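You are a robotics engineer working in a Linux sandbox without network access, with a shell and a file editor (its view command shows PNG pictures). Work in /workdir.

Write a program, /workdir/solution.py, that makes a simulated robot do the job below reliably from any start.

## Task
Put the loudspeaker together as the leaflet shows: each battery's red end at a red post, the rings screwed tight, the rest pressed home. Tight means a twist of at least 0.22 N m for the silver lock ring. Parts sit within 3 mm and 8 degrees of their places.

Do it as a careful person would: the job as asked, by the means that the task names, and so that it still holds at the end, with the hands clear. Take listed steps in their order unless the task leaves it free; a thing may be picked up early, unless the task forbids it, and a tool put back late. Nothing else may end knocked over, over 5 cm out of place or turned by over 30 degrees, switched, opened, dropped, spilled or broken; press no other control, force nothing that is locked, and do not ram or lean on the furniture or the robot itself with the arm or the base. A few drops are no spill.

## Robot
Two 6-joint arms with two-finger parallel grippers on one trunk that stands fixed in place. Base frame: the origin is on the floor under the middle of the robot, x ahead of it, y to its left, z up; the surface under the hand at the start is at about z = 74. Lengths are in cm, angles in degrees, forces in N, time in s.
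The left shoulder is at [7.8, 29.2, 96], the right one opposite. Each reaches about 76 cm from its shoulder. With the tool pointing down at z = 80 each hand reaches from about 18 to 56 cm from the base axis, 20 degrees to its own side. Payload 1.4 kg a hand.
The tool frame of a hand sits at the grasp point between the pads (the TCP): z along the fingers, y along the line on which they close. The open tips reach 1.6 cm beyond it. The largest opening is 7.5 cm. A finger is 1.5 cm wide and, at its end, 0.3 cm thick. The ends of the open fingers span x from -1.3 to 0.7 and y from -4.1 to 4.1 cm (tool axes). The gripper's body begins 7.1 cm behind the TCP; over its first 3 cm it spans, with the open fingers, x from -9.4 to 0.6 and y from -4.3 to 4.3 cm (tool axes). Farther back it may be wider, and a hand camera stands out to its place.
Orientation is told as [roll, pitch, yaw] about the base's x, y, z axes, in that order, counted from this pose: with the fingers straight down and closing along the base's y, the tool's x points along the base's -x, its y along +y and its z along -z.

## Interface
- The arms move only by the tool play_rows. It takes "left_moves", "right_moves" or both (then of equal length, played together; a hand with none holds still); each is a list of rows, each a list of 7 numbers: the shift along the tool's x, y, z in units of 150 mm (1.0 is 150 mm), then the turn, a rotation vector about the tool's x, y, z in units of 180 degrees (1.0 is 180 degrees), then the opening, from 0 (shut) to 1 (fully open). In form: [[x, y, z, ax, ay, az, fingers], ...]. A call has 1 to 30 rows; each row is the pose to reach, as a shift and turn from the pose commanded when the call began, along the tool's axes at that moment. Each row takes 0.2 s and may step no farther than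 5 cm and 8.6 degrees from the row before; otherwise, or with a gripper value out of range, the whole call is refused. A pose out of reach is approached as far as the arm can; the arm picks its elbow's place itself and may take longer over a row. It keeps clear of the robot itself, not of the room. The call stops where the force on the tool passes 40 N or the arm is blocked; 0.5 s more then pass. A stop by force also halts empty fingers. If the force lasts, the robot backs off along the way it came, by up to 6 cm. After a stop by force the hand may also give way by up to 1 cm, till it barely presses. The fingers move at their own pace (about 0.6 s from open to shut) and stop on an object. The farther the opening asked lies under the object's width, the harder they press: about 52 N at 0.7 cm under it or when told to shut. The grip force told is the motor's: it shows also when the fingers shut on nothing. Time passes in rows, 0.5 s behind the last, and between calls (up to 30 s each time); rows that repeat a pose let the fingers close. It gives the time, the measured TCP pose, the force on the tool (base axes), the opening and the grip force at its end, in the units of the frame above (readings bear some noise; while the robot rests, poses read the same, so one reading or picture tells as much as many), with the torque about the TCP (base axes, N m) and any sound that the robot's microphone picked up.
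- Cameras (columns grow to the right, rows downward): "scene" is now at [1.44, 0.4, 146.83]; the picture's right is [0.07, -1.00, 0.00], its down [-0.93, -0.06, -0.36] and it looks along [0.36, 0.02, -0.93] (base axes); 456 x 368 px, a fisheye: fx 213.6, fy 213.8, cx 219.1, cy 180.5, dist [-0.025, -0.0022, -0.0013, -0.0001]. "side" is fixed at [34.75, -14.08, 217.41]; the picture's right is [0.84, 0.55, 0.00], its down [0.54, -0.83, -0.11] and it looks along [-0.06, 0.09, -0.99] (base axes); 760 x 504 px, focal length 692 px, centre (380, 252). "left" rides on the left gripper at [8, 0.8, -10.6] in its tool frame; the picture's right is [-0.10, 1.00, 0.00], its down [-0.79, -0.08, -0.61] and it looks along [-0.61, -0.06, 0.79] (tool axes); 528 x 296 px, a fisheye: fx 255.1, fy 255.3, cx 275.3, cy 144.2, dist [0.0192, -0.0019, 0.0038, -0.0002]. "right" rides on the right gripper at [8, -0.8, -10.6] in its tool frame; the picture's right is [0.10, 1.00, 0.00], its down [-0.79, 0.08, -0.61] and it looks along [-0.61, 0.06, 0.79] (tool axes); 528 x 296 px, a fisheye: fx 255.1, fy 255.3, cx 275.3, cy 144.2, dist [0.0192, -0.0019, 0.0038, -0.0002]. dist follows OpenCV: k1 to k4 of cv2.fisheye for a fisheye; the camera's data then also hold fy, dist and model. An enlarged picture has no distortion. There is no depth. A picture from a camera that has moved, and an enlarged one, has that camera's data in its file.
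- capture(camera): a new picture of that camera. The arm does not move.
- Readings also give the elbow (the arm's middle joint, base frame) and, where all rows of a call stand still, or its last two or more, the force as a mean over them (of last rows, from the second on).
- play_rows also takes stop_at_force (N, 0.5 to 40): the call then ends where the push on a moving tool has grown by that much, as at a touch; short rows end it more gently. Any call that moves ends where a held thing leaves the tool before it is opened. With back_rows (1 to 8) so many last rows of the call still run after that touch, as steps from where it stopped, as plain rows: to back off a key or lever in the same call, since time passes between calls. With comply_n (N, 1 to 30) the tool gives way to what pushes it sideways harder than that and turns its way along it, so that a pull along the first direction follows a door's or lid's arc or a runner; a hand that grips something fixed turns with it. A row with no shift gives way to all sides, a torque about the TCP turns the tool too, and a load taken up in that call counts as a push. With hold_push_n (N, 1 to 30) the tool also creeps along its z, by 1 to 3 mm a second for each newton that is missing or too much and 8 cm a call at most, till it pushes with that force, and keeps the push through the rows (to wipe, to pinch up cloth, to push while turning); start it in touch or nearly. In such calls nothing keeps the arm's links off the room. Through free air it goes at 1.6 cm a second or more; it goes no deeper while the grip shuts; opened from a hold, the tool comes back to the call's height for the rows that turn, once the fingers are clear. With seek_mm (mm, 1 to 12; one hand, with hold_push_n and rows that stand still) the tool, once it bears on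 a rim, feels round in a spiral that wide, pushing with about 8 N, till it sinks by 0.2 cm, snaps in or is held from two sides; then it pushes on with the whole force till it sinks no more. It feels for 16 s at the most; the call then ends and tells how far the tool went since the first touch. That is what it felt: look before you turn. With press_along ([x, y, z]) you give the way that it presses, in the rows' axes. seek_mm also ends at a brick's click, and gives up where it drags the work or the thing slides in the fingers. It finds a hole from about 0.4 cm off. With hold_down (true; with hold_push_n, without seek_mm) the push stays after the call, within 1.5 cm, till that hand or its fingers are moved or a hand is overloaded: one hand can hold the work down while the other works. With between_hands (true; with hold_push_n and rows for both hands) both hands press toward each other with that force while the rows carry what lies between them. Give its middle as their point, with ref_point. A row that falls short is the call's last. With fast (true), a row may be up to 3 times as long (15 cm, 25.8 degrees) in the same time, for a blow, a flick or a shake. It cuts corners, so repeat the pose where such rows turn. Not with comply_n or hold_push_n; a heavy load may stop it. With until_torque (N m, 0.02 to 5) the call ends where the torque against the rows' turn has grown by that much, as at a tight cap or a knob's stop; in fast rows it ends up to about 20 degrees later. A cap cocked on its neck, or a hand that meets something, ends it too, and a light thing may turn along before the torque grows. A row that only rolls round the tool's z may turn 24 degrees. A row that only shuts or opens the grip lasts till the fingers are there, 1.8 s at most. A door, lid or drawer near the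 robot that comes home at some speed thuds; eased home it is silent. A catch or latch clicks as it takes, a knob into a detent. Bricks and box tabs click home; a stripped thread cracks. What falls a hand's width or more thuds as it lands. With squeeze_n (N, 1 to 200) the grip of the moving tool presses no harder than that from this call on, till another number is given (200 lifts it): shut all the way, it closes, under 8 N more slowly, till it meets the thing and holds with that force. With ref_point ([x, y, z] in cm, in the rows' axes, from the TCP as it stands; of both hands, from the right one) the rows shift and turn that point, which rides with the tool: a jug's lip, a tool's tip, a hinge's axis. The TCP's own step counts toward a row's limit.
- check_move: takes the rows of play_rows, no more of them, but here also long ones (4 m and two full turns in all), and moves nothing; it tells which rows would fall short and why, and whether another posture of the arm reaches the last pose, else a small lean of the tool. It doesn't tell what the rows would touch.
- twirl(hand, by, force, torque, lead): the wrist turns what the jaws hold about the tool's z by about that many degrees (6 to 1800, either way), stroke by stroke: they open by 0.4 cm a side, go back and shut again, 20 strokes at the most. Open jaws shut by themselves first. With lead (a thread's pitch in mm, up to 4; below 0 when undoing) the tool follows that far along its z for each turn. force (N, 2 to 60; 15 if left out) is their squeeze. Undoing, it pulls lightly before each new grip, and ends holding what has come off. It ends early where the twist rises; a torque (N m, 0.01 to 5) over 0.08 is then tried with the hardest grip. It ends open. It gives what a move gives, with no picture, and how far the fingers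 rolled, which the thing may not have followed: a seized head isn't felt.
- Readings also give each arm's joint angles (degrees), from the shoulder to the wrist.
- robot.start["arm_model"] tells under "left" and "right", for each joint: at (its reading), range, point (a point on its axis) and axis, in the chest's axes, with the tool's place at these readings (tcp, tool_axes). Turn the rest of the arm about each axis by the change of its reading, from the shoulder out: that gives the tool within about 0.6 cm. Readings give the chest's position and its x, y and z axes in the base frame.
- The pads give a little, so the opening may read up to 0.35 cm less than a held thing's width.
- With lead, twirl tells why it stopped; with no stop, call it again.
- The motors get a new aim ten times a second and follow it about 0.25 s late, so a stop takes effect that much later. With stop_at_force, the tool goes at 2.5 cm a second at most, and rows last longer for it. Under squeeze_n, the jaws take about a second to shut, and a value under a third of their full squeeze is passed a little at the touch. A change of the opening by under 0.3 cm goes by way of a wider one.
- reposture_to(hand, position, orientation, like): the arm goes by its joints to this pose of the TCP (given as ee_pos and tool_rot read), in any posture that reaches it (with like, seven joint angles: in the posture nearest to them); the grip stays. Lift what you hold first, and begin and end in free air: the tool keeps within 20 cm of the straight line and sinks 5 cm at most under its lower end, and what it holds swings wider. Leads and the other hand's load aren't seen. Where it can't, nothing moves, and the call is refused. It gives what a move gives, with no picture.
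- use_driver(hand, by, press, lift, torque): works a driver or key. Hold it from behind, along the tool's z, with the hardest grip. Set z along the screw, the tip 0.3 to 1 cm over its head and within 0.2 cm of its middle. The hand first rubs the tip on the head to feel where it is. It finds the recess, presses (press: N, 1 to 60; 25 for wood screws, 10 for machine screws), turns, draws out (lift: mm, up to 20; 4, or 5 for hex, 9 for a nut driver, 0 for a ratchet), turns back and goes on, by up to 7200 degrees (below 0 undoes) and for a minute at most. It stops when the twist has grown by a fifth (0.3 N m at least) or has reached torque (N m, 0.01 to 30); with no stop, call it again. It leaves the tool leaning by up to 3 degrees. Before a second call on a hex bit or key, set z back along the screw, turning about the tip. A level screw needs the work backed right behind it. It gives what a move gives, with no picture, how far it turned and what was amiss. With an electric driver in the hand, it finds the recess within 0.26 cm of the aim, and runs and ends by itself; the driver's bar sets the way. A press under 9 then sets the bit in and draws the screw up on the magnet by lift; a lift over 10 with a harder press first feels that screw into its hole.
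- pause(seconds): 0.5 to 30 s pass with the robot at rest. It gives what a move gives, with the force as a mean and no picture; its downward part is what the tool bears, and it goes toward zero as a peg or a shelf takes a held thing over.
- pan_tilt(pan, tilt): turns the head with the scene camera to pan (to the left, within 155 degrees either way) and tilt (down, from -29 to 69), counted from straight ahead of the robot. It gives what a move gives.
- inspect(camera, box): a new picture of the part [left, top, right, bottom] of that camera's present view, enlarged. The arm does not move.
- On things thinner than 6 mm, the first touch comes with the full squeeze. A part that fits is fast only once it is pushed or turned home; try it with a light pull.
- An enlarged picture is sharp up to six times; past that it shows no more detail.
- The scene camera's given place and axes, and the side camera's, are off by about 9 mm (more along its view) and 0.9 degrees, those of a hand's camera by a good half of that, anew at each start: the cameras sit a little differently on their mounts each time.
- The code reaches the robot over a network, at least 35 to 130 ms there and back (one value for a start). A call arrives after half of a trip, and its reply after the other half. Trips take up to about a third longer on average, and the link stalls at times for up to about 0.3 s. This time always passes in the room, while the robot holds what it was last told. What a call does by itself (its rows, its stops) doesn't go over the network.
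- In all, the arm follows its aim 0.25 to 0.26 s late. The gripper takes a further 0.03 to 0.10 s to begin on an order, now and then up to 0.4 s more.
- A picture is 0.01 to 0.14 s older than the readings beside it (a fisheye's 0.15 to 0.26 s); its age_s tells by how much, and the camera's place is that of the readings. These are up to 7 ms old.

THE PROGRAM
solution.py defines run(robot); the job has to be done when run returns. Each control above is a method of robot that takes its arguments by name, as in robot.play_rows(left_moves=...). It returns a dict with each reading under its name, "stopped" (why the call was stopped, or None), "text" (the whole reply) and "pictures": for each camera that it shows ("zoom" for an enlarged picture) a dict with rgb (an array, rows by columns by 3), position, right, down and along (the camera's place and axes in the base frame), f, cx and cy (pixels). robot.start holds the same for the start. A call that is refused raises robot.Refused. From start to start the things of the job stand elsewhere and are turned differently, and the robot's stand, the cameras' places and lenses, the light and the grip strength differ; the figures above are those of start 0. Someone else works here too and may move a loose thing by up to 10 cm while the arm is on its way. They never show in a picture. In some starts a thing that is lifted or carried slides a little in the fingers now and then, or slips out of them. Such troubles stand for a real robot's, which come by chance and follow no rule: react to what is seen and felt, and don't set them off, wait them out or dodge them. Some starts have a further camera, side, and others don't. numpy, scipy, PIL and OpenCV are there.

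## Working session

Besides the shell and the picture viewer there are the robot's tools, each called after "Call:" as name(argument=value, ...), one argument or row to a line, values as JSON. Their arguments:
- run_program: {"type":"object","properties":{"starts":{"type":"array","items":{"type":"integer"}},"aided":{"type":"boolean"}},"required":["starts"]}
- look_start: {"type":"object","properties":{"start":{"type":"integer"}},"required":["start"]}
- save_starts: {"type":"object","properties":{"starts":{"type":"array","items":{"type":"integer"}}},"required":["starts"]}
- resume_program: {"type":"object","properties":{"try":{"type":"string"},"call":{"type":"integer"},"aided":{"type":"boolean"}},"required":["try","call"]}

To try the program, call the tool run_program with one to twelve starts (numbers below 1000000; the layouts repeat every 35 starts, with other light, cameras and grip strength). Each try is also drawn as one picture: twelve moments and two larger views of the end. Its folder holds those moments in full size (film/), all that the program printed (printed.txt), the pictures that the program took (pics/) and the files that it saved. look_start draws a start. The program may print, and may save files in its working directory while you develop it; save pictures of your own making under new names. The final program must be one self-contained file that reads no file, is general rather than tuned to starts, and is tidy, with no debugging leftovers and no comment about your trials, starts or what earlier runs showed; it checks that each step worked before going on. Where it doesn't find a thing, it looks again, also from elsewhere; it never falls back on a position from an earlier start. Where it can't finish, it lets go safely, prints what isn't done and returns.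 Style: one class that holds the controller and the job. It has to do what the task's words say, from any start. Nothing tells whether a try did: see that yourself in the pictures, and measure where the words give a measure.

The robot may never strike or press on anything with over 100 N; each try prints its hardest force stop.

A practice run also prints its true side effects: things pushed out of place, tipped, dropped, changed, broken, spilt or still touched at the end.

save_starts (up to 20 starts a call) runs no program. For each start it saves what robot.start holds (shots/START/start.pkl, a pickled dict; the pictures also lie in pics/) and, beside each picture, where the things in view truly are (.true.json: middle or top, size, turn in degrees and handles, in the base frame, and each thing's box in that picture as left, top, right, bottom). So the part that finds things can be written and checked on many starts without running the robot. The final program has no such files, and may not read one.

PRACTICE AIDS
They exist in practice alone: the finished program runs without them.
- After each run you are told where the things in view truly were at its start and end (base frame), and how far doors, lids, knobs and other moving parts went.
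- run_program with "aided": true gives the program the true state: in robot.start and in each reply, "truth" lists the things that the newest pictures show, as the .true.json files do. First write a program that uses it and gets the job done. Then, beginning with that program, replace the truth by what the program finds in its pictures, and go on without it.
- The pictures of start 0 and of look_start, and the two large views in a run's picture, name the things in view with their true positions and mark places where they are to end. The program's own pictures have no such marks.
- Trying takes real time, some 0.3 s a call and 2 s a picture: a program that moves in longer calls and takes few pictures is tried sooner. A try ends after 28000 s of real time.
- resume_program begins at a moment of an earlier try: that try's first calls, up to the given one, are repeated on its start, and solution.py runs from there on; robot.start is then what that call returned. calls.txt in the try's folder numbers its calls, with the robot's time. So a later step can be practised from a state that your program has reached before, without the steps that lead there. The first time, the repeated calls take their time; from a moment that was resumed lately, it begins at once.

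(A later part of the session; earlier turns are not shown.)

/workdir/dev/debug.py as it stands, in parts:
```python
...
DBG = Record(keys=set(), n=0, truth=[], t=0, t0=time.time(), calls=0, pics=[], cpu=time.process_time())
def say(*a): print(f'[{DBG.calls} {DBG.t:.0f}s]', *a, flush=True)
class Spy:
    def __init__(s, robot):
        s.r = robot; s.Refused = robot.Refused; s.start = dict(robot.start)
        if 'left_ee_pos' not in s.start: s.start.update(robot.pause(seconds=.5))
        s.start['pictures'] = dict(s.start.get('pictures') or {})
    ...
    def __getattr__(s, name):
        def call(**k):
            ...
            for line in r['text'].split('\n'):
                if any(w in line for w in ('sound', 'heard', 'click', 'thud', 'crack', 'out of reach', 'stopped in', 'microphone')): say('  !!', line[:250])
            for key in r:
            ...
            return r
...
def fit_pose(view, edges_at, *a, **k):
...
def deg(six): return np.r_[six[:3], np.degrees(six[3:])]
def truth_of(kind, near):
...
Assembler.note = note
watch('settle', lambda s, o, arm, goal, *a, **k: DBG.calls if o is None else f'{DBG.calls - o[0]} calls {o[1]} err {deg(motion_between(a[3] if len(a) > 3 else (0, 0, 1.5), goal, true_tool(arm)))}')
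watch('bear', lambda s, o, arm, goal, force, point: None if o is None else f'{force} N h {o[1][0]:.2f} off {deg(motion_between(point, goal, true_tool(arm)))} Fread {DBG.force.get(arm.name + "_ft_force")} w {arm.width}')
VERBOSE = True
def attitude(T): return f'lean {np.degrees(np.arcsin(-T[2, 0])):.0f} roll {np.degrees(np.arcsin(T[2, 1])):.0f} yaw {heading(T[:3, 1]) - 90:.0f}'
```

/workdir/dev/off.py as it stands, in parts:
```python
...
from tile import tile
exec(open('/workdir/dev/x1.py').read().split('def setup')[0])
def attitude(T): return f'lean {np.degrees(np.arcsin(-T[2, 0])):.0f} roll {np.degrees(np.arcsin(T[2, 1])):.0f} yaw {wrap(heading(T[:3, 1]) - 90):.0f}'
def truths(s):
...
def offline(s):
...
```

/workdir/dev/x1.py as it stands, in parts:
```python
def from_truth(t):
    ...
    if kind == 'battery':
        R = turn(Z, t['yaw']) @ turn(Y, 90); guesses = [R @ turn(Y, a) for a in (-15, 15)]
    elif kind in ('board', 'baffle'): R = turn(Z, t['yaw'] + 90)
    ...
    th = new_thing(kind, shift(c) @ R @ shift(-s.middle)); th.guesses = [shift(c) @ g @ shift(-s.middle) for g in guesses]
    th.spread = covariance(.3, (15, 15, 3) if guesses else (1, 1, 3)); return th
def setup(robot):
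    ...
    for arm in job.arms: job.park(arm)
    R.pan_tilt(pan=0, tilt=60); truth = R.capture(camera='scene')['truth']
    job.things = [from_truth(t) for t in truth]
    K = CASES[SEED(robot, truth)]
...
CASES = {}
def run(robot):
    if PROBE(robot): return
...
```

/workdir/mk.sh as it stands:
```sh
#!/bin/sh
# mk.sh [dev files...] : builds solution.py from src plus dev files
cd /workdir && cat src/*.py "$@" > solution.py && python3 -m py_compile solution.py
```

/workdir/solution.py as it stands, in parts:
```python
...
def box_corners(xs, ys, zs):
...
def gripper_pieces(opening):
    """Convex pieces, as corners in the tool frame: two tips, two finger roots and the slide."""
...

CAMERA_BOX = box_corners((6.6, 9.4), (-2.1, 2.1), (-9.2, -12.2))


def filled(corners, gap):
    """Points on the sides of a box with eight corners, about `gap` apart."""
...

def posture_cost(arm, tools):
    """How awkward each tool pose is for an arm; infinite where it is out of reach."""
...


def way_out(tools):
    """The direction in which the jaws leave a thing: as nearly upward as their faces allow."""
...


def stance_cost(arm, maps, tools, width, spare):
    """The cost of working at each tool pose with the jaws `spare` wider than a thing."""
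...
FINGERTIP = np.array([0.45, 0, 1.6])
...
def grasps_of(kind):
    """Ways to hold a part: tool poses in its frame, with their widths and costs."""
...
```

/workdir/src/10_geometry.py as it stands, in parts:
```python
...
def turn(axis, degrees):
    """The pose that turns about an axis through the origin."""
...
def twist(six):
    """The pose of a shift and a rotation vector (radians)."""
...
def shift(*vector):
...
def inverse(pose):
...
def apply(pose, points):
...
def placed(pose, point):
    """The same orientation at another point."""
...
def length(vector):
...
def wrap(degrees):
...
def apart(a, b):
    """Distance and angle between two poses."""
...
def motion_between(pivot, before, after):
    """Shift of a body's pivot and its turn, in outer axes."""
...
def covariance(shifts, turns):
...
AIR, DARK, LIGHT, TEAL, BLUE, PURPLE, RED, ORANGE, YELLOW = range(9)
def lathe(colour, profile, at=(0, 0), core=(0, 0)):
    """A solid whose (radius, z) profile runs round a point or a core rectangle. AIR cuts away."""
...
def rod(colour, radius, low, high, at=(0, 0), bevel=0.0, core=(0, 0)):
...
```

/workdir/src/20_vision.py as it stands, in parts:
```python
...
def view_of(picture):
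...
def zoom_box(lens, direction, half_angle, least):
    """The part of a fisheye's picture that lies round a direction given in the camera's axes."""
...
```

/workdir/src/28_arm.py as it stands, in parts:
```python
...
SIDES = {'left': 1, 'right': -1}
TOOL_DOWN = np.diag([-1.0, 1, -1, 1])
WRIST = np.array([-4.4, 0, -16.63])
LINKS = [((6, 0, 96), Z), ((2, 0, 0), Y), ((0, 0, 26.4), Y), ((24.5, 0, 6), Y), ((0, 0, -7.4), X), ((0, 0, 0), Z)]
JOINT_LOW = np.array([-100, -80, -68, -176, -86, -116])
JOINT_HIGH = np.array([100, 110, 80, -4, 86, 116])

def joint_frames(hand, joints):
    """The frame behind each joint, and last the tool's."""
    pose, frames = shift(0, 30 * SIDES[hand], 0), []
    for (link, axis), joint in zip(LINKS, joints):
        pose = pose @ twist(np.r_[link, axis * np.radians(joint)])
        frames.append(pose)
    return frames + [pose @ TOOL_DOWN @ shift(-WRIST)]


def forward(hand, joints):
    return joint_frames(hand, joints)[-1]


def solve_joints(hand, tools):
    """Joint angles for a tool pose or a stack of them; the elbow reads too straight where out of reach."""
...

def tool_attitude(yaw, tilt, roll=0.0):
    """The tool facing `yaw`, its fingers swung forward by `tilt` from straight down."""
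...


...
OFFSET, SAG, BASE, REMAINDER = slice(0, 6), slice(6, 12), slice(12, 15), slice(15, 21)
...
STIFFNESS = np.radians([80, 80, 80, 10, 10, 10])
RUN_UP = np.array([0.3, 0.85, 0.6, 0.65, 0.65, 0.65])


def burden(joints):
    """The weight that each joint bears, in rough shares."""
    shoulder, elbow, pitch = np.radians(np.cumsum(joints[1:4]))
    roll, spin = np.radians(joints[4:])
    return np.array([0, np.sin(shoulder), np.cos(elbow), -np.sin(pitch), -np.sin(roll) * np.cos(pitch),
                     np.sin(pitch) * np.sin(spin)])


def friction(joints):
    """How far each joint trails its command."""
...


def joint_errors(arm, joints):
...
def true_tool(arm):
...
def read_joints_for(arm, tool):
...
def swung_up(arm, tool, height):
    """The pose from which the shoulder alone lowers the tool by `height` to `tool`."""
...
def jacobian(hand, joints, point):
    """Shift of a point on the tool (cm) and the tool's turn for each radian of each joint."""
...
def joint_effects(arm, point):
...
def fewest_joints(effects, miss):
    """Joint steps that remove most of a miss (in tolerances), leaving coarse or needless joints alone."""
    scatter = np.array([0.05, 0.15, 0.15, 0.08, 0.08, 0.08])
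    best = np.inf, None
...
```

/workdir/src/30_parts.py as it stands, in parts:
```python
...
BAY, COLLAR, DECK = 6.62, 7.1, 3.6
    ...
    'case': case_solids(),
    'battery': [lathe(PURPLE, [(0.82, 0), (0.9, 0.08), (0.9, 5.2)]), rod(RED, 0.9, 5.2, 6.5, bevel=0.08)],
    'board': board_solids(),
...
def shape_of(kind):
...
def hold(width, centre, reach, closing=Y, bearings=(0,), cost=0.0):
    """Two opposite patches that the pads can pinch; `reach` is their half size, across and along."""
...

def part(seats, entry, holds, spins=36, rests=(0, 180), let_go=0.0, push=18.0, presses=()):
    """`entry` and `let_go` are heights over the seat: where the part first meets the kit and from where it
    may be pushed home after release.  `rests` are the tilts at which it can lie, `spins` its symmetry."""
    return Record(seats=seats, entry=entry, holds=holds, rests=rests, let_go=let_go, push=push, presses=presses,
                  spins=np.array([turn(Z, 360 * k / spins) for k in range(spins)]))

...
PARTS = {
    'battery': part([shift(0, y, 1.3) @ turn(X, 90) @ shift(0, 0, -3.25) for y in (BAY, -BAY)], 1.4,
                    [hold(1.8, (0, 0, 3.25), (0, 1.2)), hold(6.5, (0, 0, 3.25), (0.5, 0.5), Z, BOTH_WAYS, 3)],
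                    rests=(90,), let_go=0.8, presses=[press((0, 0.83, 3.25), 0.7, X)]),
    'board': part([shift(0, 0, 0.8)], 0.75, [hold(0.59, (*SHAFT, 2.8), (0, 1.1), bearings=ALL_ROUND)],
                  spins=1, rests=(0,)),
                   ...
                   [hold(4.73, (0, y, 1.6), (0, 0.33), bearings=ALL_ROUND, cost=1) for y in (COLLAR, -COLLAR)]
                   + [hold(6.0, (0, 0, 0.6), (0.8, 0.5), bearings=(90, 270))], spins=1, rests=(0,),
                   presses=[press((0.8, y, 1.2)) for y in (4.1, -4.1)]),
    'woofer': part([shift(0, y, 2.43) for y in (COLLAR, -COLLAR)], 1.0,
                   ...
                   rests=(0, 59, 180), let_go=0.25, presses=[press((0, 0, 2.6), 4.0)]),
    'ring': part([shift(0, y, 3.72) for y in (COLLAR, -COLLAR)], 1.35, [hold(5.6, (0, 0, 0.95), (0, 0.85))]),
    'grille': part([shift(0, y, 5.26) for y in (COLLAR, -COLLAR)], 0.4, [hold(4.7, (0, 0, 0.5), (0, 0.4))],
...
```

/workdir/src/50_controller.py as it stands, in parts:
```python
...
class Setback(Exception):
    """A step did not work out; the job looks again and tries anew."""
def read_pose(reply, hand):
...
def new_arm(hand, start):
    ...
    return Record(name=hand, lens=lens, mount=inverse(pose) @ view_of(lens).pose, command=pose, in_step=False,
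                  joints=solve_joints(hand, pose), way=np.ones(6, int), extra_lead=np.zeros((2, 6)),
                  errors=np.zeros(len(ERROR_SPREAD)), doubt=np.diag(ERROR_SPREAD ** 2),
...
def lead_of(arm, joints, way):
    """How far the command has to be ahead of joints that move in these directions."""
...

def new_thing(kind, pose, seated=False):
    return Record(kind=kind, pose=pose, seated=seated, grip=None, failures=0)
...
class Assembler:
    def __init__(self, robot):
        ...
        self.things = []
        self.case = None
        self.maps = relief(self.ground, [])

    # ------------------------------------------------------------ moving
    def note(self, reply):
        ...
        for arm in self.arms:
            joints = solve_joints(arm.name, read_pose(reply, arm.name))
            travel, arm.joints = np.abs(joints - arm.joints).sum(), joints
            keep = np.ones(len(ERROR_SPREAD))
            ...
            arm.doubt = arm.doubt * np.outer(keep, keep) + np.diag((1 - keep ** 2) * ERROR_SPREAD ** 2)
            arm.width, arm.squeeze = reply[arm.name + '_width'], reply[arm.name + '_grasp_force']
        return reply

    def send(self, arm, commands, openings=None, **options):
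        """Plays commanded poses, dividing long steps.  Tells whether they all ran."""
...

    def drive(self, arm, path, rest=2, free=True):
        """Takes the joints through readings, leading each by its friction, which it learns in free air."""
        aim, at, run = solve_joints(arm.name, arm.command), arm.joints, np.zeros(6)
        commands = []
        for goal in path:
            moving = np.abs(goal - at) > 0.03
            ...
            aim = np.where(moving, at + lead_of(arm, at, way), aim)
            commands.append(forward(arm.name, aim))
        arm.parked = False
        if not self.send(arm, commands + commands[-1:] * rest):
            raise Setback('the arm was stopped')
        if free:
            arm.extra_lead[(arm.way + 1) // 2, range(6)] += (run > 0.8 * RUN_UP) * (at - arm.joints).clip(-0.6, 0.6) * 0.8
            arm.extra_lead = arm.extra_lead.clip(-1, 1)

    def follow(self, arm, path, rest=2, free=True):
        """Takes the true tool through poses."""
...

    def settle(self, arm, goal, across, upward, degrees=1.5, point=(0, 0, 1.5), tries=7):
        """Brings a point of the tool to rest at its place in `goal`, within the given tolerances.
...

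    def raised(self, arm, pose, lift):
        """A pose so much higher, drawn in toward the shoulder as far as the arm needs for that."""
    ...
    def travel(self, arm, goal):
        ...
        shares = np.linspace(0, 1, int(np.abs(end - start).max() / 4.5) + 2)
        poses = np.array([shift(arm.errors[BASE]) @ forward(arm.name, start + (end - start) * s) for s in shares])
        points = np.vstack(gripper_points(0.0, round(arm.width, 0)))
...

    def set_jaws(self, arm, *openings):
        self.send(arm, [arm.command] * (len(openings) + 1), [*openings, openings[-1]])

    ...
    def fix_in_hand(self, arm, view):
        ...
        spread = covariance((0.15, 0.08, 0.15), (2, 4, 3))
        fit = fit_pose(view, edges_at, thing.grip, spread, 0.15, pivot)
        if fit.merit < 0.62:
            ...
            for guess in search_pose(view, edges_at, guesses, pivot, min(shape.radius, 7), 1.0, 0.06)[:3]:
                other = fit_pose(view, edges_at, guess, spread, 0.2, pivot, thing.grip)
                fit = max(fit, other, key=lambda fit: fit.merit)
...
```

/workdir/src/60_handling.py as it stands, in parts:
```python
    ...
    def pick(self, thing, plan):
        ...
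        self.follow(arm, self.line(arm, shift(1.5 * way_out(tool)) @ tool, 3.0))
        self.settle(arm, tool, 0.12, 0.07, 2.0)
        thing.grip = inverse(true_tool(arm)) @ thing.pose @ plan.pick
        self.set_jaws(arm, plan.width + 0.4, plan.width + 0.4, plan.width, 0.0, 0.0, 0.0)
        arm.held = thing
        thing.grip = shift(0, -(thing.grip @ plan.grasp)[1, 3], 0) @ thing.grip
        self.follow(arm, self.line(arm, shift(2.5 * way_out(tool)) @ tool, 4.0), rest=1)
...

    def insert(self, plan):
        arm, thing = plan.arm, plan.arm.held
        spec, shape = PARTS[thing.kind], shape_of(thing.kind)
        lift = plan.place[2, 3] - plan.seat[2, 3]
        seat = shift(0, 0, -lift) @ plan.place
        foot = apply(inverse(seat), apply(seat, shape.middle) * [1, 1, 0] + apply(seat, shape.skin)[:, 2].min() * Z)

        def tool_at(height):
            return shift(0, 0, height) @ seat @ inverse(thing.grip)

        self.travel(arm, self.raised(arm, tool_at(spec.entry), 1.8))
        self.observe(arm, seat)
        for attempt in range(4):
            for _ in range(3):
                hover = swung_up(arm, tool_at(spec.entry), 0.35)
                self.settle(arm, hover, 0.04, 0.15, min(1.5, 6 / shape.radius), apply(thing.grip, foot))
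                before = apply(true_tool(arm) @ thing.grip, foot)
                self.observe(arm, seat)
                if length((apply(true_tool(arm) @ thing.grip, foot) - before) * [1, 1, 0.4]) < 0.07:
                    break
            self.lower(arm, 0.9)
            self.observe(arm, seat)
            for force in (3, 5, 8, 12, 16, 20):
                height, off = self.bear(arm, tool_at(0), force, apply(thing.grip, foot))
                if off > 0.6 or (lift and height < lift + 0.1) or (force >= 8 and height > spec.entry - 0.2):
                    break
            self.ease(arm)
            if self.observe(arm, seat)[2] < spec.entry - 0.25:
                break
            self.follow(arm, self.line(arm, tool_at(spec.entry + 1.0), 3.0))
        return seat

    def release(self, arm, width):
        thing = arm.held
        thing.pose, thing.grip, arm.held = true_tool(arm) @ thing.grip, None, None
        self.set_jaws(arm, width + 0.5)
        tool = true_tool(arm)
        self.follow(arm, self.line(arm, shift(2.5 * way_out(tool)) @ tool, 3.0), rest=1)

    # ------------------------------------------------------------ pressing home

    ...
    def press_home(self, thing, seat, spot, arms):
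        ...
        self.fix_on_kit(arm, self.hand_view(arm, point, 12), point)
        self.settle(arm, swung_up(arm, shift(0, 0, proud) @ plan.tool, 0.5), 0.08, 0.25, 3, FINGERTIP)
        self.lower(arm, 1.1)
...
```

```bash
cd /workdir && python3 - <<'EOF'
import re
def sub(f,a,b,n=1):
    s=open(f).read(); assert a in s,(f,a); open(f,'w').write(s.replace(a,b,n))
def between(f,a,b,new):
    s=open(f).read(); i=s.index(a); j=s.index(b,i) if b else len(s); open(f,'w').write(s[:i]+new+s[j:])
sub('src/30_parts.py',"""[lathe(PURPLE, [(0.82, 0), (0.9, 0.08), (0.9, 5.2)]), rod(RED, 0.9, 5.2, 6.5, bevel=0.08)],""",
"""[rod(LIGHT, 0.767, 0.03, 0.15), rod(PURPLE, 0.9, 0.1, 4.85), rod(RED, 0.9, 4.85, 6.3),
                rod(LIGHT, 0.767, 6.25, 6.33), rod(LIGHT, 0.34, 6.3, 6.5)],""")
sub('src/30_parts.py',"for y in (BAY, -BAY)], 1.4,","for y in (BAY, -BAY)], 1.5,")
between('src/28_arm.py','def joint_frames','def forward','''def joint_frames(hand, joints):
    """The frame behind each joint, and last the tool's, for one set of angles or a stack of them."""
    pose, frames = shift(0, 30 * SIDES[hand], 0), []
    for (link, axis), joint in zip(LINKS, np.radians(joints).T):
        cross = np.zeros((4, 4))
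        cross[:3, :3] = np.cross(np.eye(3), axis)
        pose = pose @ (shift(link) + np.multiply.outer(np.sin(joint), cross)
                       + np.multiply.outer(1 - np.cos(joint), cross @ cross))
        frames.append(pose)
    return frames + [pose @ TOOL_DOWN @ shift(-WRIST)]


''')
sub('src/28_arm.py','''def tool_attitude''','''def read_joints(reply, hand):
    """The joint angles of a reply, refined by the tool's place, which is told more finely."""
    told, side = reply[hand + '_joint angles'], SIDES[hand]
    joints = np.array([-side * told[0], told[1], told[3] - 90, told[4] - 90, side * (told[5] - 90), side * told[6]])
    point = forward(hand, joints)[:3, 3]
    effects = np.radians(jacobian(hand, joints, point)[:3])
    return joints + effects.T @ np.linalg.solve(effects @ effects.T + 0.01 * np.eye(3), reply[hand + '_ee_pos'] - point)


def tool_attitude''')
sub('src/28_arm.py',"[0.05, 0.15, 0.15, 0.08, 0.08, 0.08]","[0.07, 0.2, 0.35, 0.06, 0.06, 0.08]")
sub('src/28_arm.py',"RUN_UP =","LEARNING = np.array([0.4, 0.3, 0.3, 0.7, 0.7, 0.7])\nRUN_UP =")
between('src/35_planning.py','def posture_cost','def way_out','''def body_clearance(hand, tools):
    """How far a hand keeps from the robot's platform and from its own shoulder."""
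    x, y, z = np.moveaxis(tools[..., :3, :3] @ HAND_CORNERS.T + tools[..., :3, 3:], -2, 0)
    platform = np.maximum(x - 16.8 + (y / 30) ** 2, z - 85.4)
    return np.minimum(np.minimum(platform, x - 5), np.hypot(x - 6, y - 30 * SIDES[hand]) - 5.8).min(-1)


def posture_cost(arm, tools):
    """How awkward each of a stack of tool poses is for an arm; infinite where it is out of reach."""
    true = solve_joints(arm.name, shift(-arm.errors[BASE]) @ tools)
    read = true - joint_errors(arm, true)
    room = np.minimum(read - JOINT_LOW, JOINT_HIGH - read)
    room[:, 2] = np.minimum(room[:, 2], true[:, 2] - JOINT_LOW[2])
    cost = np.sum((1 - room / [12, 12, 35, 12, 12, 25]).clip(0) ** 2 * [2, 2, 4, 2, 2, 2], -1)
    lean = np.degrees(np.arcsin(-tools[:, 2, 0].clip(-1, 1)))
    cost += ((lean - 12) / 22) ** 2 + (tools[:, 2, 1] / 0.3) ** 2
    cost[(room.min(-1) < 2) | (tools[:, 2, 2] > -0.5)] = np.inf
    near = np.flatnonzero(np.isfinite(cost) & (tools[:, 0, 3] < 42))
    clearance = np.minimum(body_clearance(arm.name, forward(arm.name, read[near])),
                           body_clearance(arm.name, tools[near]) + 2)
    cost[near] += np.where(clearance < 1.5, np.inf, (1 - clearance / 5).clip(0) * 4)
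    return cost


''')
sub('src/25_gripper.py',"(-9.2, -12.2))\n","(-9.2, -12.2))\nHAND_CORNERS = np.vstack([CAMERA_BOX, gripper_pieces(7.5)[-1], box_corners((-8, -0.5), (-3.5, 3.5), [-21]),\n                          box_corners([0], (-4, 4), [1.6])])\n")
between('src/28_arm.py','def burden','def friction','''def burden(joints):
    """The weight that each joint bears, in rough shares."""
    shoulder, elbow, pitch = np.radians(np.cumsum(joints[..., 1:4], -1)).T
    roll, spin = np.radians(joints[..., 4:]).T
    return np.array([0 * spin, np.sin(shoulder), np.cos(elbow), -np.sin(pitch), -np.sin(roll) * np.cos(pitch),
                     np.sin(pitch) * np.sin(spin)]).T


''')
f='src/50_controller.py'
sub(f,"joints = solve_joints(arm.name, read_pose(reply, arm.name))\n","joints = read_joints(reply, arm.name)\n")
sub(f,"joints=solve_joints(hand, pose), way","joints=read_joints(start, hand), way")
sub(f,"        return reply\n","        self.sounds += str(reply.get('heard') or '')\n        return reply\n")
sub(f,"        self.case = None\n","        self.case = None\n        self.sounds = ''\n")
sub(f,"""            arm.extra_lead[(arm.way + 1) // 2, range(6)] += (run > 0.8 * RUN_UP) * (at - arm.joints).clip(-0.6, 0.6) * 0.8
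            arm.extra_lead = arm.extra_lead.clip(-1, 1)
""","""            learn_lead(arm, at, run > 0.8 * RUN_UP)
""")
sub(f,"def new_thing",'''def learn_lead(arm, goal, moved):
    """Corrects the leads of the joints that moved by what they fell short of a goal."""
    arm.extra_lead[(arm.way + 1) // 2, range(6)] += moved * LEARNING * (goal - arm.joints).clip(-0.6, 0.6)
    arm.extra_lead = arm.extra_lead.clip(-1, 1)


def idle_aim(arm):
    """The command under which no joint strains against its friction."""
    return arm.joints + arm.extra_lead.mean(0)


def new_thing''')
sub(f,"aim, at, run = solve_joints(arm.name, arm.command), arm.joints, np.zeros(6)","aim, at, run = idle_aim(arm), arm.joints, np.zeros(6)")
sub(f,"""        if not self.send(arm, commands + commands[-1:] * rest):
            raise Setback('the arm was stopped')
""","""        self.aim(arm, aims + aims[-1:] * rest)
""")
sub(f,"        commands = []\n","        aims = []\n")
sub(f,"commands.append(forward(arm.name, aim))","aims.append(aim)")
sub(f,"    def drive(",'''    def aim(self, arm, aims, openings=None, **options):
        """Commands joint angles, one set a row."""
        if not self.send(arm, forward(arm.name, np.array(aims)), openings, **options):
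            raise Setback('the arm was stopped')

    def drive(''')
between(f,"    def settle(","    def raised(",'''    def stroke(self, arm, step):
        """Turns some joints by small angles.  They back off first, since a joint at rest sticks."""
        moving, goal = step != 0, arm.joints + step
        effects = joint_effects(arm, true_tool(arm)[:3, 3])
        arm.way = np.where(moving & (np.abs(effects[2]) > 0.03), -np.sign(effects[2]), arm.way).astype(int)
        aim = np.where(moving, goal + lead_of(arm, goal, arm.way), idle_aim(arm))
        back = aim - moving * arm.way * (1.3 * (2 * friction(goal) + RUN_UP) + (step * arm.way).clip(0) / 2)
        self.aim(arm, [back, aim, aim])
        learn_lead(arm, goal, moving)

    def settle(self, arm, goal, across, upward, degrees=1.5, point=(0, 0, 1.5), tries=6):
        """Brings a point of the tool to rest at its place in `goal`, within the given tolerances.

        Sideways the aim is the arc on which the shoulder alone would lower the point.
        """
        if apart(true_tool(arm), goal)[0] > 0.9 or apart(true_tool(arm), goal)[1] > 3.5:
            self.follow(arm, self.line(arm, goal, 3.0))
        for attempt in range(tries + 1):
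            tool = true_tool(arm)
            effects = joint_effects(arm, apply(tool, point))
            scale = np.diag(1 / np.r_[across, across, upward, np.radians(np.broadcast_to(degrees, 3))])
            scale[:2, 2] = -effects[:2, 1] / effects[2, 1] / across
            miss, effects = scale @ motion_between(point, tool, goal), scale @ effects
            worst = max(length(miss[:2]), abs(miss[2]), length(miss[3:]))
            if worst < 1 + attempt / 10 or attempt == tries:
                return attempt
            self.stroke(arm, fewest_joints(effects, miss))

    def lower(self, arm, depth):
        """Lets the tool down by the shoulder alone, so that the other joints keep their aim."""
        step = -np.eye(6)[1] * depth / joint_effects(arm, true_tool(arm)[:3, 3])[2, 1]
        self.drive(arm, [arm.joints + step * share for share in (0.4, 0.7, 1)], rest=1, free=False)

    def bear(self, arm, goal, point, force, depth=0.0, sways=((0, 0, 0),) * 3):
        """Pushes a point of the tool down its line in `goal`: by `depth`, and by winding up the soft joints.

        Each sway is a row with a sideways force and a torque about the vertical added.
        Gives the height of the point over its place in `goal`, and how far it is off the line.
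        """
        height = (apply(true_tool(arm), point) - apply(goal, point))[2]
        pose = shift(0, 0, height - depth) @ goal
        step, effects = read_joints_for(arm, pose) - arm.joints, joint_effects(arm, apply(pose, point))
        back, forth = (lead_of(arm, arm.joints, np.full(6, way)) for way in (-1, 1))
        aims = []
        for x, y, torque in sways:
            push = step + np.degrees(np.array([x / 100, y / 100, -force / 100, 0, 0, torque]) @ effects) / STIFFNESS
            aims.append(idle_aim(arm) + push + (forth - back) / 2 * np.tanh(2 * push / friction(arm.joints)))
        self.aim(arm, [(solve_joints(arm.name, arm.command) + aims[0]) / 2] + aims[1:])
        off = apply(true_tool(arm), point) - apply(goal, point)
        return off[2], length(off[:2])

    def ease(self, arm):
        """Takes all push off the tool where it stands."""
        command = forward(arm.name, idle_aim(arm))
        self.send(arm, [between(arm.command, command, share) for share in (0.35, 0.7, 1, 1)])

''')
sub(f,"fit = fit_pose(view, edges_at, thing.grip, spread, 0.15, pivot)","fit = fit_pose(view, edges_at, thing.grip, spread, 0.15, pivot, thing.first_grip)")
sub(f,"other = fit_pose(view, edges_at, guess, spread, 0.2, pivot, thing.grip)","other = fit_pose(view, edges_at, guess, spread, 0.2, pivot, thing.first_grip)")
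sub(f,"    def set_jaws(self, arm, *openings):\n        self.send(arm, [arm.command] * (len(openings) + 1), [*openings, openings[-1]])",
"    def set_jaws(self, arm, *openings, **options):\n        self.send(arm, [arm.command] * (len(openings) + 1), [*openings, openings[-1]], **options)")
sub(f,"poses = np.array([shift(arm.errors[BASE]) @ forward(arm.name, start + (end - start) * s) for s in shares])","poses = shift(arm.errors[BASE]) @ forward(arm.name, start + np.outer(shares, end - start))")
f='src/60_handling.py'
sub(f,"thing.grip = shift(0, -(thing.grip @ plan.grasp)[1, 3], 0) @ thing.grip","thing.grip = thing.first_grip = shift(0, -(thing.grip @ plan.grasp)[1, 3], 0) @ thing.grip")
sub(f,"plan.width, 0.0, 0.0, 0.0)","plan.width, 0.0, 0.0, 0.0, squeeze_n=200)")
sub(f,"self.settle(arm, tool, 0.12, 0.07, 2.0)","self.settle(arm, tool, 0.12, 0.09, 2.0)")
between(f,"    def insert(","    def release(",'''    def insert(self, plan):
        arm, thing = plan.arm, plan.arm.held
        spec, shape = PARTS[thing.kind], shape_of(thing.kind)
        lift = plan.place[2, 3] - plan.seat[2, 3]
        seat = shift(0, 0, -lift) @ plan.place
        foot = apply(inverse(seat), apply(seat, shape.middle) * [1, 1, 0] + apply(seat, shape.skin)[:, 2].min() * Z)

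        def tool_at(height):
            return shift(0, 0, height) @ seat @ inverse(thing.grip)

        def bear(*push):
            return self.bear(arm, tool_at(0), apply(thing.grip, foot), *push)[0]

        self.travel(arm, self.raised(arm, tool_at(spec.entry), 1.2))
        self.observe(arm, seat)
        for attempt in range(4):
            for _ in range(3):
                hover = swung_up(arm, tool_at(spec.entry), 0.6)
                degrees = min(2.0, 9 / shape.radius), min(2.0, 9 / shape.radius), spec.twist
                self.settle(arm, hover, 0.04, 0.25, degrees, apply(thing.grip, foot))
                before = apply(true_tool(arm) @ thing.grip, foot)
                height = self.observe(arm, seat)[2]
                if length((apply(true_tool(arm) @ thing.grip, foot) - before) * [1, 1, 0.3]) < 0.07:
                    break
            self.lower(arm, height - spec.entry + 0.45)
            self.sounds = ''
            height, force = self.observe(arm, seat)[2], 0
            for _ in range(14):
                if 'snap' in self.sounds or force > spec.push or (lift and height < lift + 0.1):
                    break
                before, height = height, bear(force, min(0.4, max(height - lift, 0.1)))
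                if before - height < 0.12:
                    force += 2 + force // 4
                    if force == 4 and height > spec.entry - 0.25:
                        self.observe(arm, seat)
                        for sway in (1.5, 2.5):
                            if height > spec.entry - 0.25:
                                height = bear(3, 0.15, [(sway * np.cos(a), sway * np.sin(a), 0) for a in np.arange(16) * np.pi / 4] + [(0, 0, 0)] * 2)
                    if force > 6 and height > spec.entry - 0.25:
                        break
            self.ease(arm)
            if self.observe(arm, seat)[2] < spec.entry - 0.25 or not spec.push:
                break
            self.follow(arm, self.line(arm, tool_at(spec.entry + 1.0), 3.0))
        return seat

''')
between(f,"        self.settle(arm, swung_up(arm, shift(0, 0, proud)",None,'''        self.settle(arm, swung_up(arm, shift(0, 0, proud) @ plan.tool, 0.6), 0.08, 0.3, 3, FINGERTIP)
        self.lower(arm, 1.1)
        self.sounds = ''
        for force in (2, 5, 8, 12, 16, 20):
            if self.bear(arm, plan.tool, FINGERTIP, force, 0.2)[1] > 0.6 or 'snap' in self.sounds:
                break
        self.ease(arm)
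        self.follow(arm, self.line(arm, shift(0, 0, 2.5) @ plan.tool, 4.0))

    # ------------------------------------------------------------ screwing

    def screw_plan(self, arm, seat):
        """The grasp and the run of bearings (ring poses) with which an arm turns a ring farthest."""
        grasps, best = grasps_of('ring'), Record(cost=np.inf)
        bearings = np.array([turn(Z, degrees) for degrees in range(175, -180, -5)])
        for grasp, cost in zip(grasps.tools, grasps.costs):
            if grasp[2, 2] < -0.55 and grasp[2, 0] < 0.05 and apply(grasp, FINGERTIP)[2] > 0.3:
                poses = placed(np.eye(4), seat[:3, 3]) @ bearings
                costs = stance_cost(arm, self.maps, poses @ grasp, 5.6, 1.6)
                for count in range(4, 22):
                    runs = np.convolve(np.minimum(costs, 1e6), np.ones(count) / count, 'valid') + cost + 40 / count
                    if runs.min() < min(best.cost, 1e3):
                        best = Record(cost=runs.min(), arm=arm, grasp=grasp, poses=poses[runs.argmin():][:count])
        return best

    def turn_ring(self, plan, height, squeeze):
        """One stroke on a ring that stands so high over its seat.  Gives the torque at its end."""
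        arm = plan.arm
        tools = shift(0, 0, height) @ plan.poses @ plan.grasp
        arm.opening = 7.2
        if apart(true_tool(arm), tools[-1])[1] < 10:
            self.follow(arm, tools[::-1], rest=1)
        self.settle(arm, tools[0], 0.25, 0.2, 3, tries=2)
        self.set_jaws(arm, 0.0, 0.0, 0.0, 0.0, squeeze_n=squeeze)
        self.follow(arm, shift(0, 0, -0.2) @ tools[1:], rest=2, free=False)
        lag = solve_joints(arm.name, arm.command) - arm.joints - lead_of(arm, arm.joints, arm.way)
        effects = joint_effects(arm, plan.poses[0][:3, 3] + height * Z)
        load = np.linalg.solve(np.degrees(effects.T), lag * STIFFNESS) * [100, 100, 100, 1, 1, 1]
        self.ease(arm)
        self.set_jaws(arm, 7.2, 7.2)
        return lag, load
''')
sub('src/30_parts.py',"push=18.0, presses=()):","push=18.0, presses=(), twist=2.0):")
sub('src/30_parts.py',"push=push, presses=presses,","push=push, presses=presses, twist=twist,")
sub('src/30_parts.py',"spins=1, rests=(0,),\n                   presses","spins=1, rests=(0,), twist=0.4,\n                   presses")
sub('src/30_parts.py',"[hold(5.6, (0, 0, 0.95), (0, 0.85))]),","[hold(5.6, (0, 0, 0.95), (0, 0.85))], push=5),")
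sub('src/30_parts.py',"rests=(90,), let_go=0.8,","rests=(90,), let_go=0.8, push=3,")
sub('dev/debug.py',"lambda s, o, arm, goal, force, point: None if o is None else f'{force} N","lambda s, o, arm, goal, point, force, *a: None if o is None else f'{force} N {\"SWAY\" * (len(a) > 1)}")
sub('dev/debug.py',"('sound', 'heard', 'click', 'thud', 'crack', 'out of reach', 'stopped in', 'microphone')","('heard', 'out of reach', 'stopped in')")
sub('dev/debug.py',"deg(motion_between(a[3] if len(a) > 3 else (0, 0, 1.5), goal, true_tool(arm)))}')","deg(motion_between(a[3] if len(a) > 3 else (0, 0, 1.5), goal, true_tool(arm)))}')")
EOF
cat > dev/x1.py.new <<'EOF'
def run(robot):
    seed = SEEDS.get(round(robot.start['left_ee_pos'][0] + robot.start['right_ee_pos'][1], 1)) if 'left_ee_pos' in robot.start else None
    job = setup(robot); say('seed', seed, CASES)
    for kind in JOBS.get(seed, KINDS):
        kind, _, which = kind.partition(':')
        for n, seat in enumerate(PARTS[kind].seats):
            if which and str(n) != which: continue
            seat = job.case.pose @ seat
            try: ok = one(job, kind, seat)
            except Setback as e:
                say('SETBACK', e); ok = False
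                for arm in job.arms:
                    if arm.held: job.ease(arm); job.release(arm, arm.width + .5)
            if not ok and kind in ('baffle',): return
    say('cpu', time.process_time() - DBG.cpu, 'real', time.time() - DBG.t0)
def one(job, kind, seat):
    if any(t.seated and t.kind == kind and length(t.pose[:3, 3] - seat[:3, 3]) < 1 for t in job.things): return True
    options = []
    for t in job.things:
        if t.kind == kind and not t.seated and not t.failures:
            job.remap(without=t); options += [(job.direct_plan(arm, t, seat), t) for arm in job.arms]
    if not options: return False
    plan, t = min(options, key=lambda o: o[0].cost); say('=====', kind, [round(float(o[0].cost), 1) for o in options])
    if not np.isfinite(plan.cost): return False
    t.failures = 1; t0 = time.time()
    plan = job.pick(t, plan); say('plan', plan.arm.name, plan.width, np.array(plan.parts), attitude(plan.place @ plan.grasp), 'lift', plan.place[2, 3] - seat[2, 3], 'w', plan.arm.width, plan.arm.squeeze)
    place = job.insert(plan); snapped = 'snap' in job.sounds; job.release(plan.arm, plan.width); arm = plan.arm
    c = apply(place, shape_of(kind).middle)
    def tell(tag):
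        job.hand_view(arm, c, 7); u = truth_of(kind, c); say(tag, kind, 'w', arm.width, 'off', np.array(u['centre']) - c, 'tilt', u['tilt'], 'yaw', u['yaw'], 'real', round(time.time() - t0)); return np.array(u['centre']) - c
    off = tell('RELEASED')
    if kind == 'ring' and length(off[:2]) < .5:
        job.remap(without=t); sp = job.screw_plan(arm, seat); job.remap()
        say('screw', sp.cost, len(sp.poses), attitude(sp.poses[0] @ sp.grasp), attitude(sp.poses[-1] @ sp.grasp))
        arm.opening = 7.2; job.travel(arm, shift(0, 0, off[2] + 2) @ sp.poses[0] @ sp.grasp); squeeze = 6; still = 0
        for k in range(30):
            lag, load = job.turn_ring(sp, off[2], squeeze); say('stroke', k, 'squeeze', squeeze, 'lag', lag, 'load', load)
            yaw = truth_of(kind, c)['yaw']; off = tell('turned')
            if abs(wrap(truth_of(kind, c)['yaw'] - yaw)) < 12: squeeze *= 1.4
            if squeeze > MAXSQ or 'crack' in job.sounds or length(off[:2]) > .5: break
        job.follow(arm, job.line(arm, shift(0, 0, 3) @ true_tool(arm), 4))
    if not snapped and length(off[:2]) < .5:
        for spot in PARTS[kind].presses:
            job.press_home(t, place if kind != 'battery' else seat, spot, [arm]); off = tell('PRESSED')
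    say('RESULT', kind, off, 'snapped', snapped, job.sounds[:80])
    if length(off[:2]) > .5 or off[2] > 1: say('FAILED'); return False
    t.seated = True; t.pose = shift(0, 0, off[2] * (abs(off[2]) > .11)) @ place; job.remap()
    job.fix_on_kit(arm, job.hand_view(arm, c, 12), c)
    return True
MAXSQ = 60
EOF
python3 - <<'EOF'
import pickle
s=open('/workdir/dev/x1.py').read(); s=s[:s.index('def run(robot)')]+open('/workdir/dev/x1.py.new').read()
S={}
for k in range(20):
    r=pickle.load(open(f'/workdir/shots/{k}/start.pkl','rb')); S[round(r['left_ee_pos'][0]+r['right_ee_pos'][1],1)]=k
print(len(S))
open('/workdir/dev/x1.py','w').write(s+f'SEEDS = {S}\n')
EOF
rm dev/x1.py.new; cat > dev/t5.py <<'EOF'
exec(open('dev/off.py').read())
for s in eval(sys.argv[1]):
  job=offline(s); out=[]
  tilts={id(t):u['tilt'] for t,u in zip(job.things,truths(s))}
  for kind in PARTS:
    for seat in PARTS[kind].seats:
        seat=job.case.pose@seat; options=[]
        for t in job.things:
            if t.kind==kind and not t.seated:
                job.remap(without=t); options+=[(job.direct_plan(arm,t,seat),t) for arm in job.arms]
        if not options: continue
        p,t=min(options,key=lambda o:o[0].cost)
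        out.append(f'{kind[:4]} {p.cost:.0f}'+(f'(t{tilts[id(t)]})' if tilts[id(t)] and kind!='battery' else ''))
        t.seated=True; t.pose=seat
  print(s,job.case.pose[:2,3],' '.join(out),flush=True)
EOF
(time python3 dev/t5.py 'range(0,20,2)') > /tmp/a.txt 2>&1 & python3 dev/t5.py 'range(1,20,2)' > /tmp/b.txt 2>&1; wait; cat /tmp/a.txt /tmp/b.txt
```

```text
20
0 [47.2  5.2] batt 13 batt 21 boar 1 baff 3 woof 7 woof 6 ring 2 ring 2 gril 7 gril 7 twee 4 twee 11(t67) tube 5 knob 3 bump 4 bump 4
2 [57.2  5.2] batt 9 batt 10 boar 2 baff 5 woof 7 woof 8(t59) ring 3 ring 4 gril 10(t14) gril 13 twee 12 twee 10 tube 8 knob 4 bump 7 bump 8
4 [57.2  0.2] batt 8 batt 16 boar 3 baff 5 woof 8 woof 10 ring 4 ring 4 gril 12 gril 12(t19) twee 9 twee 9 tube 9 knob 5 bump 7 bump 12(t15)
6 [47.2  0.2] batt 14 batt 18 boar 1 baff 3 woof 7 woof 8(t59) ring 2 ring 2 gril 6 gril 6 twee 10(t70) twee 11 tube 5 knob 6 bump 5 bump 4
8 [57.2  5.2] batt 7 batt 12 boar 2 baff 5 woof 7 woof 10 ring 3 ring 4(t12) gril 11 gril inf twee 11 twee 10(t70) tube 8 knob 4 bump 6 bump 8(t14)
10 [52.2  0.2] batt 10 batt 12 boar 2 baff 4 woof 7 woof 6 ring 2 ring 2 gril 10(t18) gril 11 twee 7 twee 18 tube 6 knob 4 bump 5 bump 6
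12 [47.2  5.2] batt 18 batt inf boar 1 baff 3 woof 8 woof 10 ring 2 ring 2 gril 9(t24) gril 11(t22) twee 4 twee 8 tube 8(t81) knob 6 bump 5 bump 7
14 [57.2 -4.8] batt 10 batt 7 boar 2 baff 5 woof 8 woof 7 ring 4 ring 3 gril 14 gril 12 twee 12 twee 11 tube 11 knob 4 bump 8 bump 16(t90)
16 [47.2 -4.8] batt 12 batt 13 boar 1 baff 3 woof 6 woof 6 ring 2 ring 2 gril 7 gril 14(t17) twee 10 twee 10 tube 7 knob 4(t90) bump 8(t90) bump 17(t90)
18 [57.2 -4.8] batt 11 batt 9 boar 2 baff 5 woof 8 woof 7 ring 4 ring 3 gril 13 gril 12 twee 8 twee 11 tube 12 knob 4 bump 12 bump 8

real	2m29.059s
user	2m27.946s
sys	0m1.949s
1 [57.2  0.2] batt 9 batt 11 boar 3 baff 5 woof 8 woof 8 ring 4 ring 4 gril 12 gril 12(t27) twee 11(t180) twee inf tube inf(t81) knob 5 bump 25 bump 6
3 [62.2  0.2] batt 12 batt 12 boar 5 baff 7 woof 10 woof 10 ring 6(t23) ring 8(t18) gril 15(t25) gril 14(t19) twee 14 twee 16 tube inf knob 7 bump 12(t99) bump 18
5 [47.2 -4.8] batt 7 batt 13 boar 1 baff 3 woof 9 woof 11(t59) ring 2 ring 2 gril 9 gril 7 twee 5 twee 6 tube 5 knob 10 bump 5 bump 7(t90)
7 [42.2  0.2] batt 11 batt 10 boar 3 baff 3 woof 5 woof 11(t58) ring 2 ring 2 gril 13(t22) gril 13(t21) twee 4 twee 4 tube 4 knob 3 bump 12 bump 11
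9 [52.2  5.2] batt 7 batt 8 boar 1 baff 4 woof 6 woof 7 ring 2 ring 3 gril 7 gril 11 twee 7 twee 11 tube 10 knob 19 bump 4 bump 12(t19)
11 [57.2  0.2] batt 8 batt 8 boar 3 baff 5 woof 8 woof 8 ring 4 ring 4 gril 15 gril 26(t23) twee 9 twee 14 tube 9 knob 5 bump 7 bump 16
13 [62.2 10.2] batt 10 batt 13 boar 3 baff 5 woof 8 woof 16 ring 5 ring 9 gril 12 gril 18 twee 19 twee 18 tube 9 knob 12 bump 11 bump inf
15 [47.2 -4.8] batt 7 batt 18 boar 1 baff 3 woof 6 woof 9 ring 2 ring 2(t14) gril 9(t14) gril 16 twee 5 twee 7 tube 6 knob 3 bump 6 bump 4
17 [47.2 -9.8] batt 14 batt inf boar 1 baff 3 woof 6 woof 5 ring 2 ring 7 gril 8 gril 19 twee 7 twee 9 tube 9(t81) knob 3 bump 6 bump 4
19 [57.2  5.2] batt 7 batt 10 boar 2 baff 5 woof 7 woof 8 ring 3 ring 4 gril 11 gril 13 twee 11 twee 10(t70) tube 9 knob 6 bump 7(t90) bump 10
```

```bash
cd /workdir && python3 - <<'EOF'
def sub(f,a,b,n=1):
    s=open(f).read(); assert a in s,(f,a); open(f,'w').write(s.replace(a,b,n))
sub('dev/x1.py',"    R.pan_tilt(pan=0, tilt=60); truth = R.capture(camera='scene')['truth']\n","""    R.pan_tilt(pan=0, tilt=60); r = R.capture(camera='scene'); truth = r['truth']; lens = r['pictures']['scene']; shots = []
    for p in [(x, y, 75) for x in (31, 60) for y in (-31, 0, 31)]:
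        local = apply(inverse(view_of(lens).pose), p)
        shots.append(R.inspect(camera='scene', box=zoom_box(lens, local, 19.5 / length(local), 76))['pictures']['zoom'])
    pickle.dump((lens, shots, truth), open('survey.pkl', 'wb'))
""")
sub('dev/x1.py',"th.spread = covariance(.3, (15, 15, 3) if guesses else (1, 1, 3)); return th","th.spread = covariance(.3, (15, 15, 3) if guesses else (1, 1, 3)); th.failures = int(kind != 'battery' and t['tilt'] > 40); return th")
sub('dev/x1.py',"guesses = [R @ turn(Y, a) for a in (-15, 15)]","guesses = [R @ turn(Y, a) for a in (-15, 15)] if c[2] < 75.9 else []")
EOF
cat > dev/cfg.py <<'EOF'
KINDS=['battery','board','baffle','woofer']
W=['baffle','woofer:0','ring:0','grille:0']
JOBS={11:['battery','board','baffle'],19:['battery:1','board','baffle','knob'],7:['battery:0','board','baffle','knob'],10:W,15:W,18:W,13:W,
 5:['baffle','tweeter','tube','bumper:0'],4:['baffle','tweeter:0','tube','bumper:0'],6:['board','baffle','tube','knob','bumper:1']}
EOF
cat > dev/mock.py <<'EOF'
# smoke test of the motion code against an ideal robot (no pictures)
exec(open('dev/off.py').read())
class Fake:
    class Refused(Exception): pass
    def __init__(s,job): s.T={a.name:a.command.copy() for a in job.arms}
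    def reply(s):
        r={'stopped':None,'text':''}
        for h,T in s.T.items():
            q=solve_joints(h,T); k=SIDES[h]
            r[h+'_joint angles']=np.round([-k*q[0],q[1],0,q[2]+90,q[3]+90,k*q[4]+90,k*q[5]],1); r[h+'_ee_pos']=T[:3,3]; r[h+'_width']=2; r[h+'_grasp_force']=0
        return r
    def play_rows(s,**k):
        for h in s.T:
            if h+'_moves' in k: row=np.array(k[h+'_moves'][-1]); s.T[h]=s.T[h]@twist(np.r_[row[:3]*15,row[3:6]*np.pi])
        return s.reply()
    def reposture_to(s,**k): return s.reply()
job=offline(int(sys.argv[1])); job.robot=Fake(job)
Assembler.fix_on_thing=lambda *a:True; Assembler.fix_on_kit=lambda *a:True; Assembler.fix_in_hand=lambda *a:True; Assembler.hand_view=lambda *a:None
t=[t for t in job.things if t.kind=='ring'][0]; seat=job.case.pose@PARTS['ring'].seats[0]
for k in 'baffle','woofer':
    u=[t for t in job.things if t.kind==k][0]; u.seated=True; u.pose=job.case.pose@PARTS[k].seats[0]
job.remap(without=t); p=min((job.direct_plan(a,t,seat) for a in job.arms),key=lambda p:p.cost); p=job.pick(t,p); job.insert(p); job.release(p.arm,p.width)
job.remap(without=t); t0=time.time()
for arm in job.arms:
  sp=job.screw_plan(arm,seat); print(time.time()-t0,sp.cost)
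  if np.isfinite(sp.cost): print(len(sp.poses),attitude(sp.poses[0]@sp.grasp),attitude(sp.poses[-1]@sp.grasp),apply(sp.grasp,FINGERTIP)); print(job.turn_ring(sp,.5,6))
job.press_home(t,seat,PARTS['grille'].presses[0],job.arms)
EOF
python3 dev/mock.py 13; python3 dev/mock.py 10;  ./mk.sh dev/debug.py dev/x1.py dev/cfg.py
```

```text
0.20226454734802246 4.587189639121702
21 lean 36 roll 0 yaw 35 lean 36 roll 0 yaw -65 [-0.02  0.    0.5 ]
(array([-0.21, -0.51,  0.42, -0.  ,  0.08,  0.07]), array([-13.81,   0.07,  -0.75,  -0.36,  -3.4 ,   1.42]))
0.3849606513977051 inf
0.2363748550415039 3.2723164959199447
21 lean 18 roll 0 yaw 25 lean 18 roll 0 yaw -75 [-0.25  0.    0.92]
(array([-0.19, -0.46,  0.43, -0.  ,  0.32,  0.31]), array([-9.57,  3.32, -0.76, -0.96, -2.53,  0.37]))
0.5090036392211914 4.979896067847548
19 lean 36 roll 0 yaw 85 lean 36 roll 0 yaw -5 [-0.02  0.    0.5 ]
(array([-0.1 , -0.99,  0.55, -0.17,  0.03,  0.48]), array([-16.06, -17.98,  -0.82,   3.98,  -4.3 ,   2.17]))Traceback (most recent call last):
  File "/workdir/dev/mock.py", line 27, in <module>
    job.press_home(t,seat,PARTS['grille'].presses[0],job.arms)
    ~~~~~~~~~~~~~~^^^^^^^^^^^^^^^^^^^^^^^^^^^^^^^^^^^^^^^^^^^^
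  File "solution.py", line 1389, in press_home
    def deg(six): return np.r_[six[:3], np.degrees(six[3:])]
                ^^^^^^^^^^^^^^^^^^^^^^^^^^^^^^^^^^^^^^^^^^^^
Setback: the ring cannot be pressed
Traceback (most recent call last):
  File "/workdir/dev/mock.py", line 27, in <module>
    job.press_home(t,seat,PARTS['grille'].presses[0],job.arms)
    ~~~~~~~~~~~~~~^^^^^^^^^^^^^^^^^^^^^^^^^^^^^^^^^^^^^^^^^^^^
  File "solution.py", line 1389, in press_home
    def deg(six): return np.r_[six[:3], np.degrees(six[3:])]
                ^^^^^^^^^^^^^^^^^^^^^^^^^^^^^^^^^^^^^^^^^^^^
Setback: the ring cannot be pressed
```

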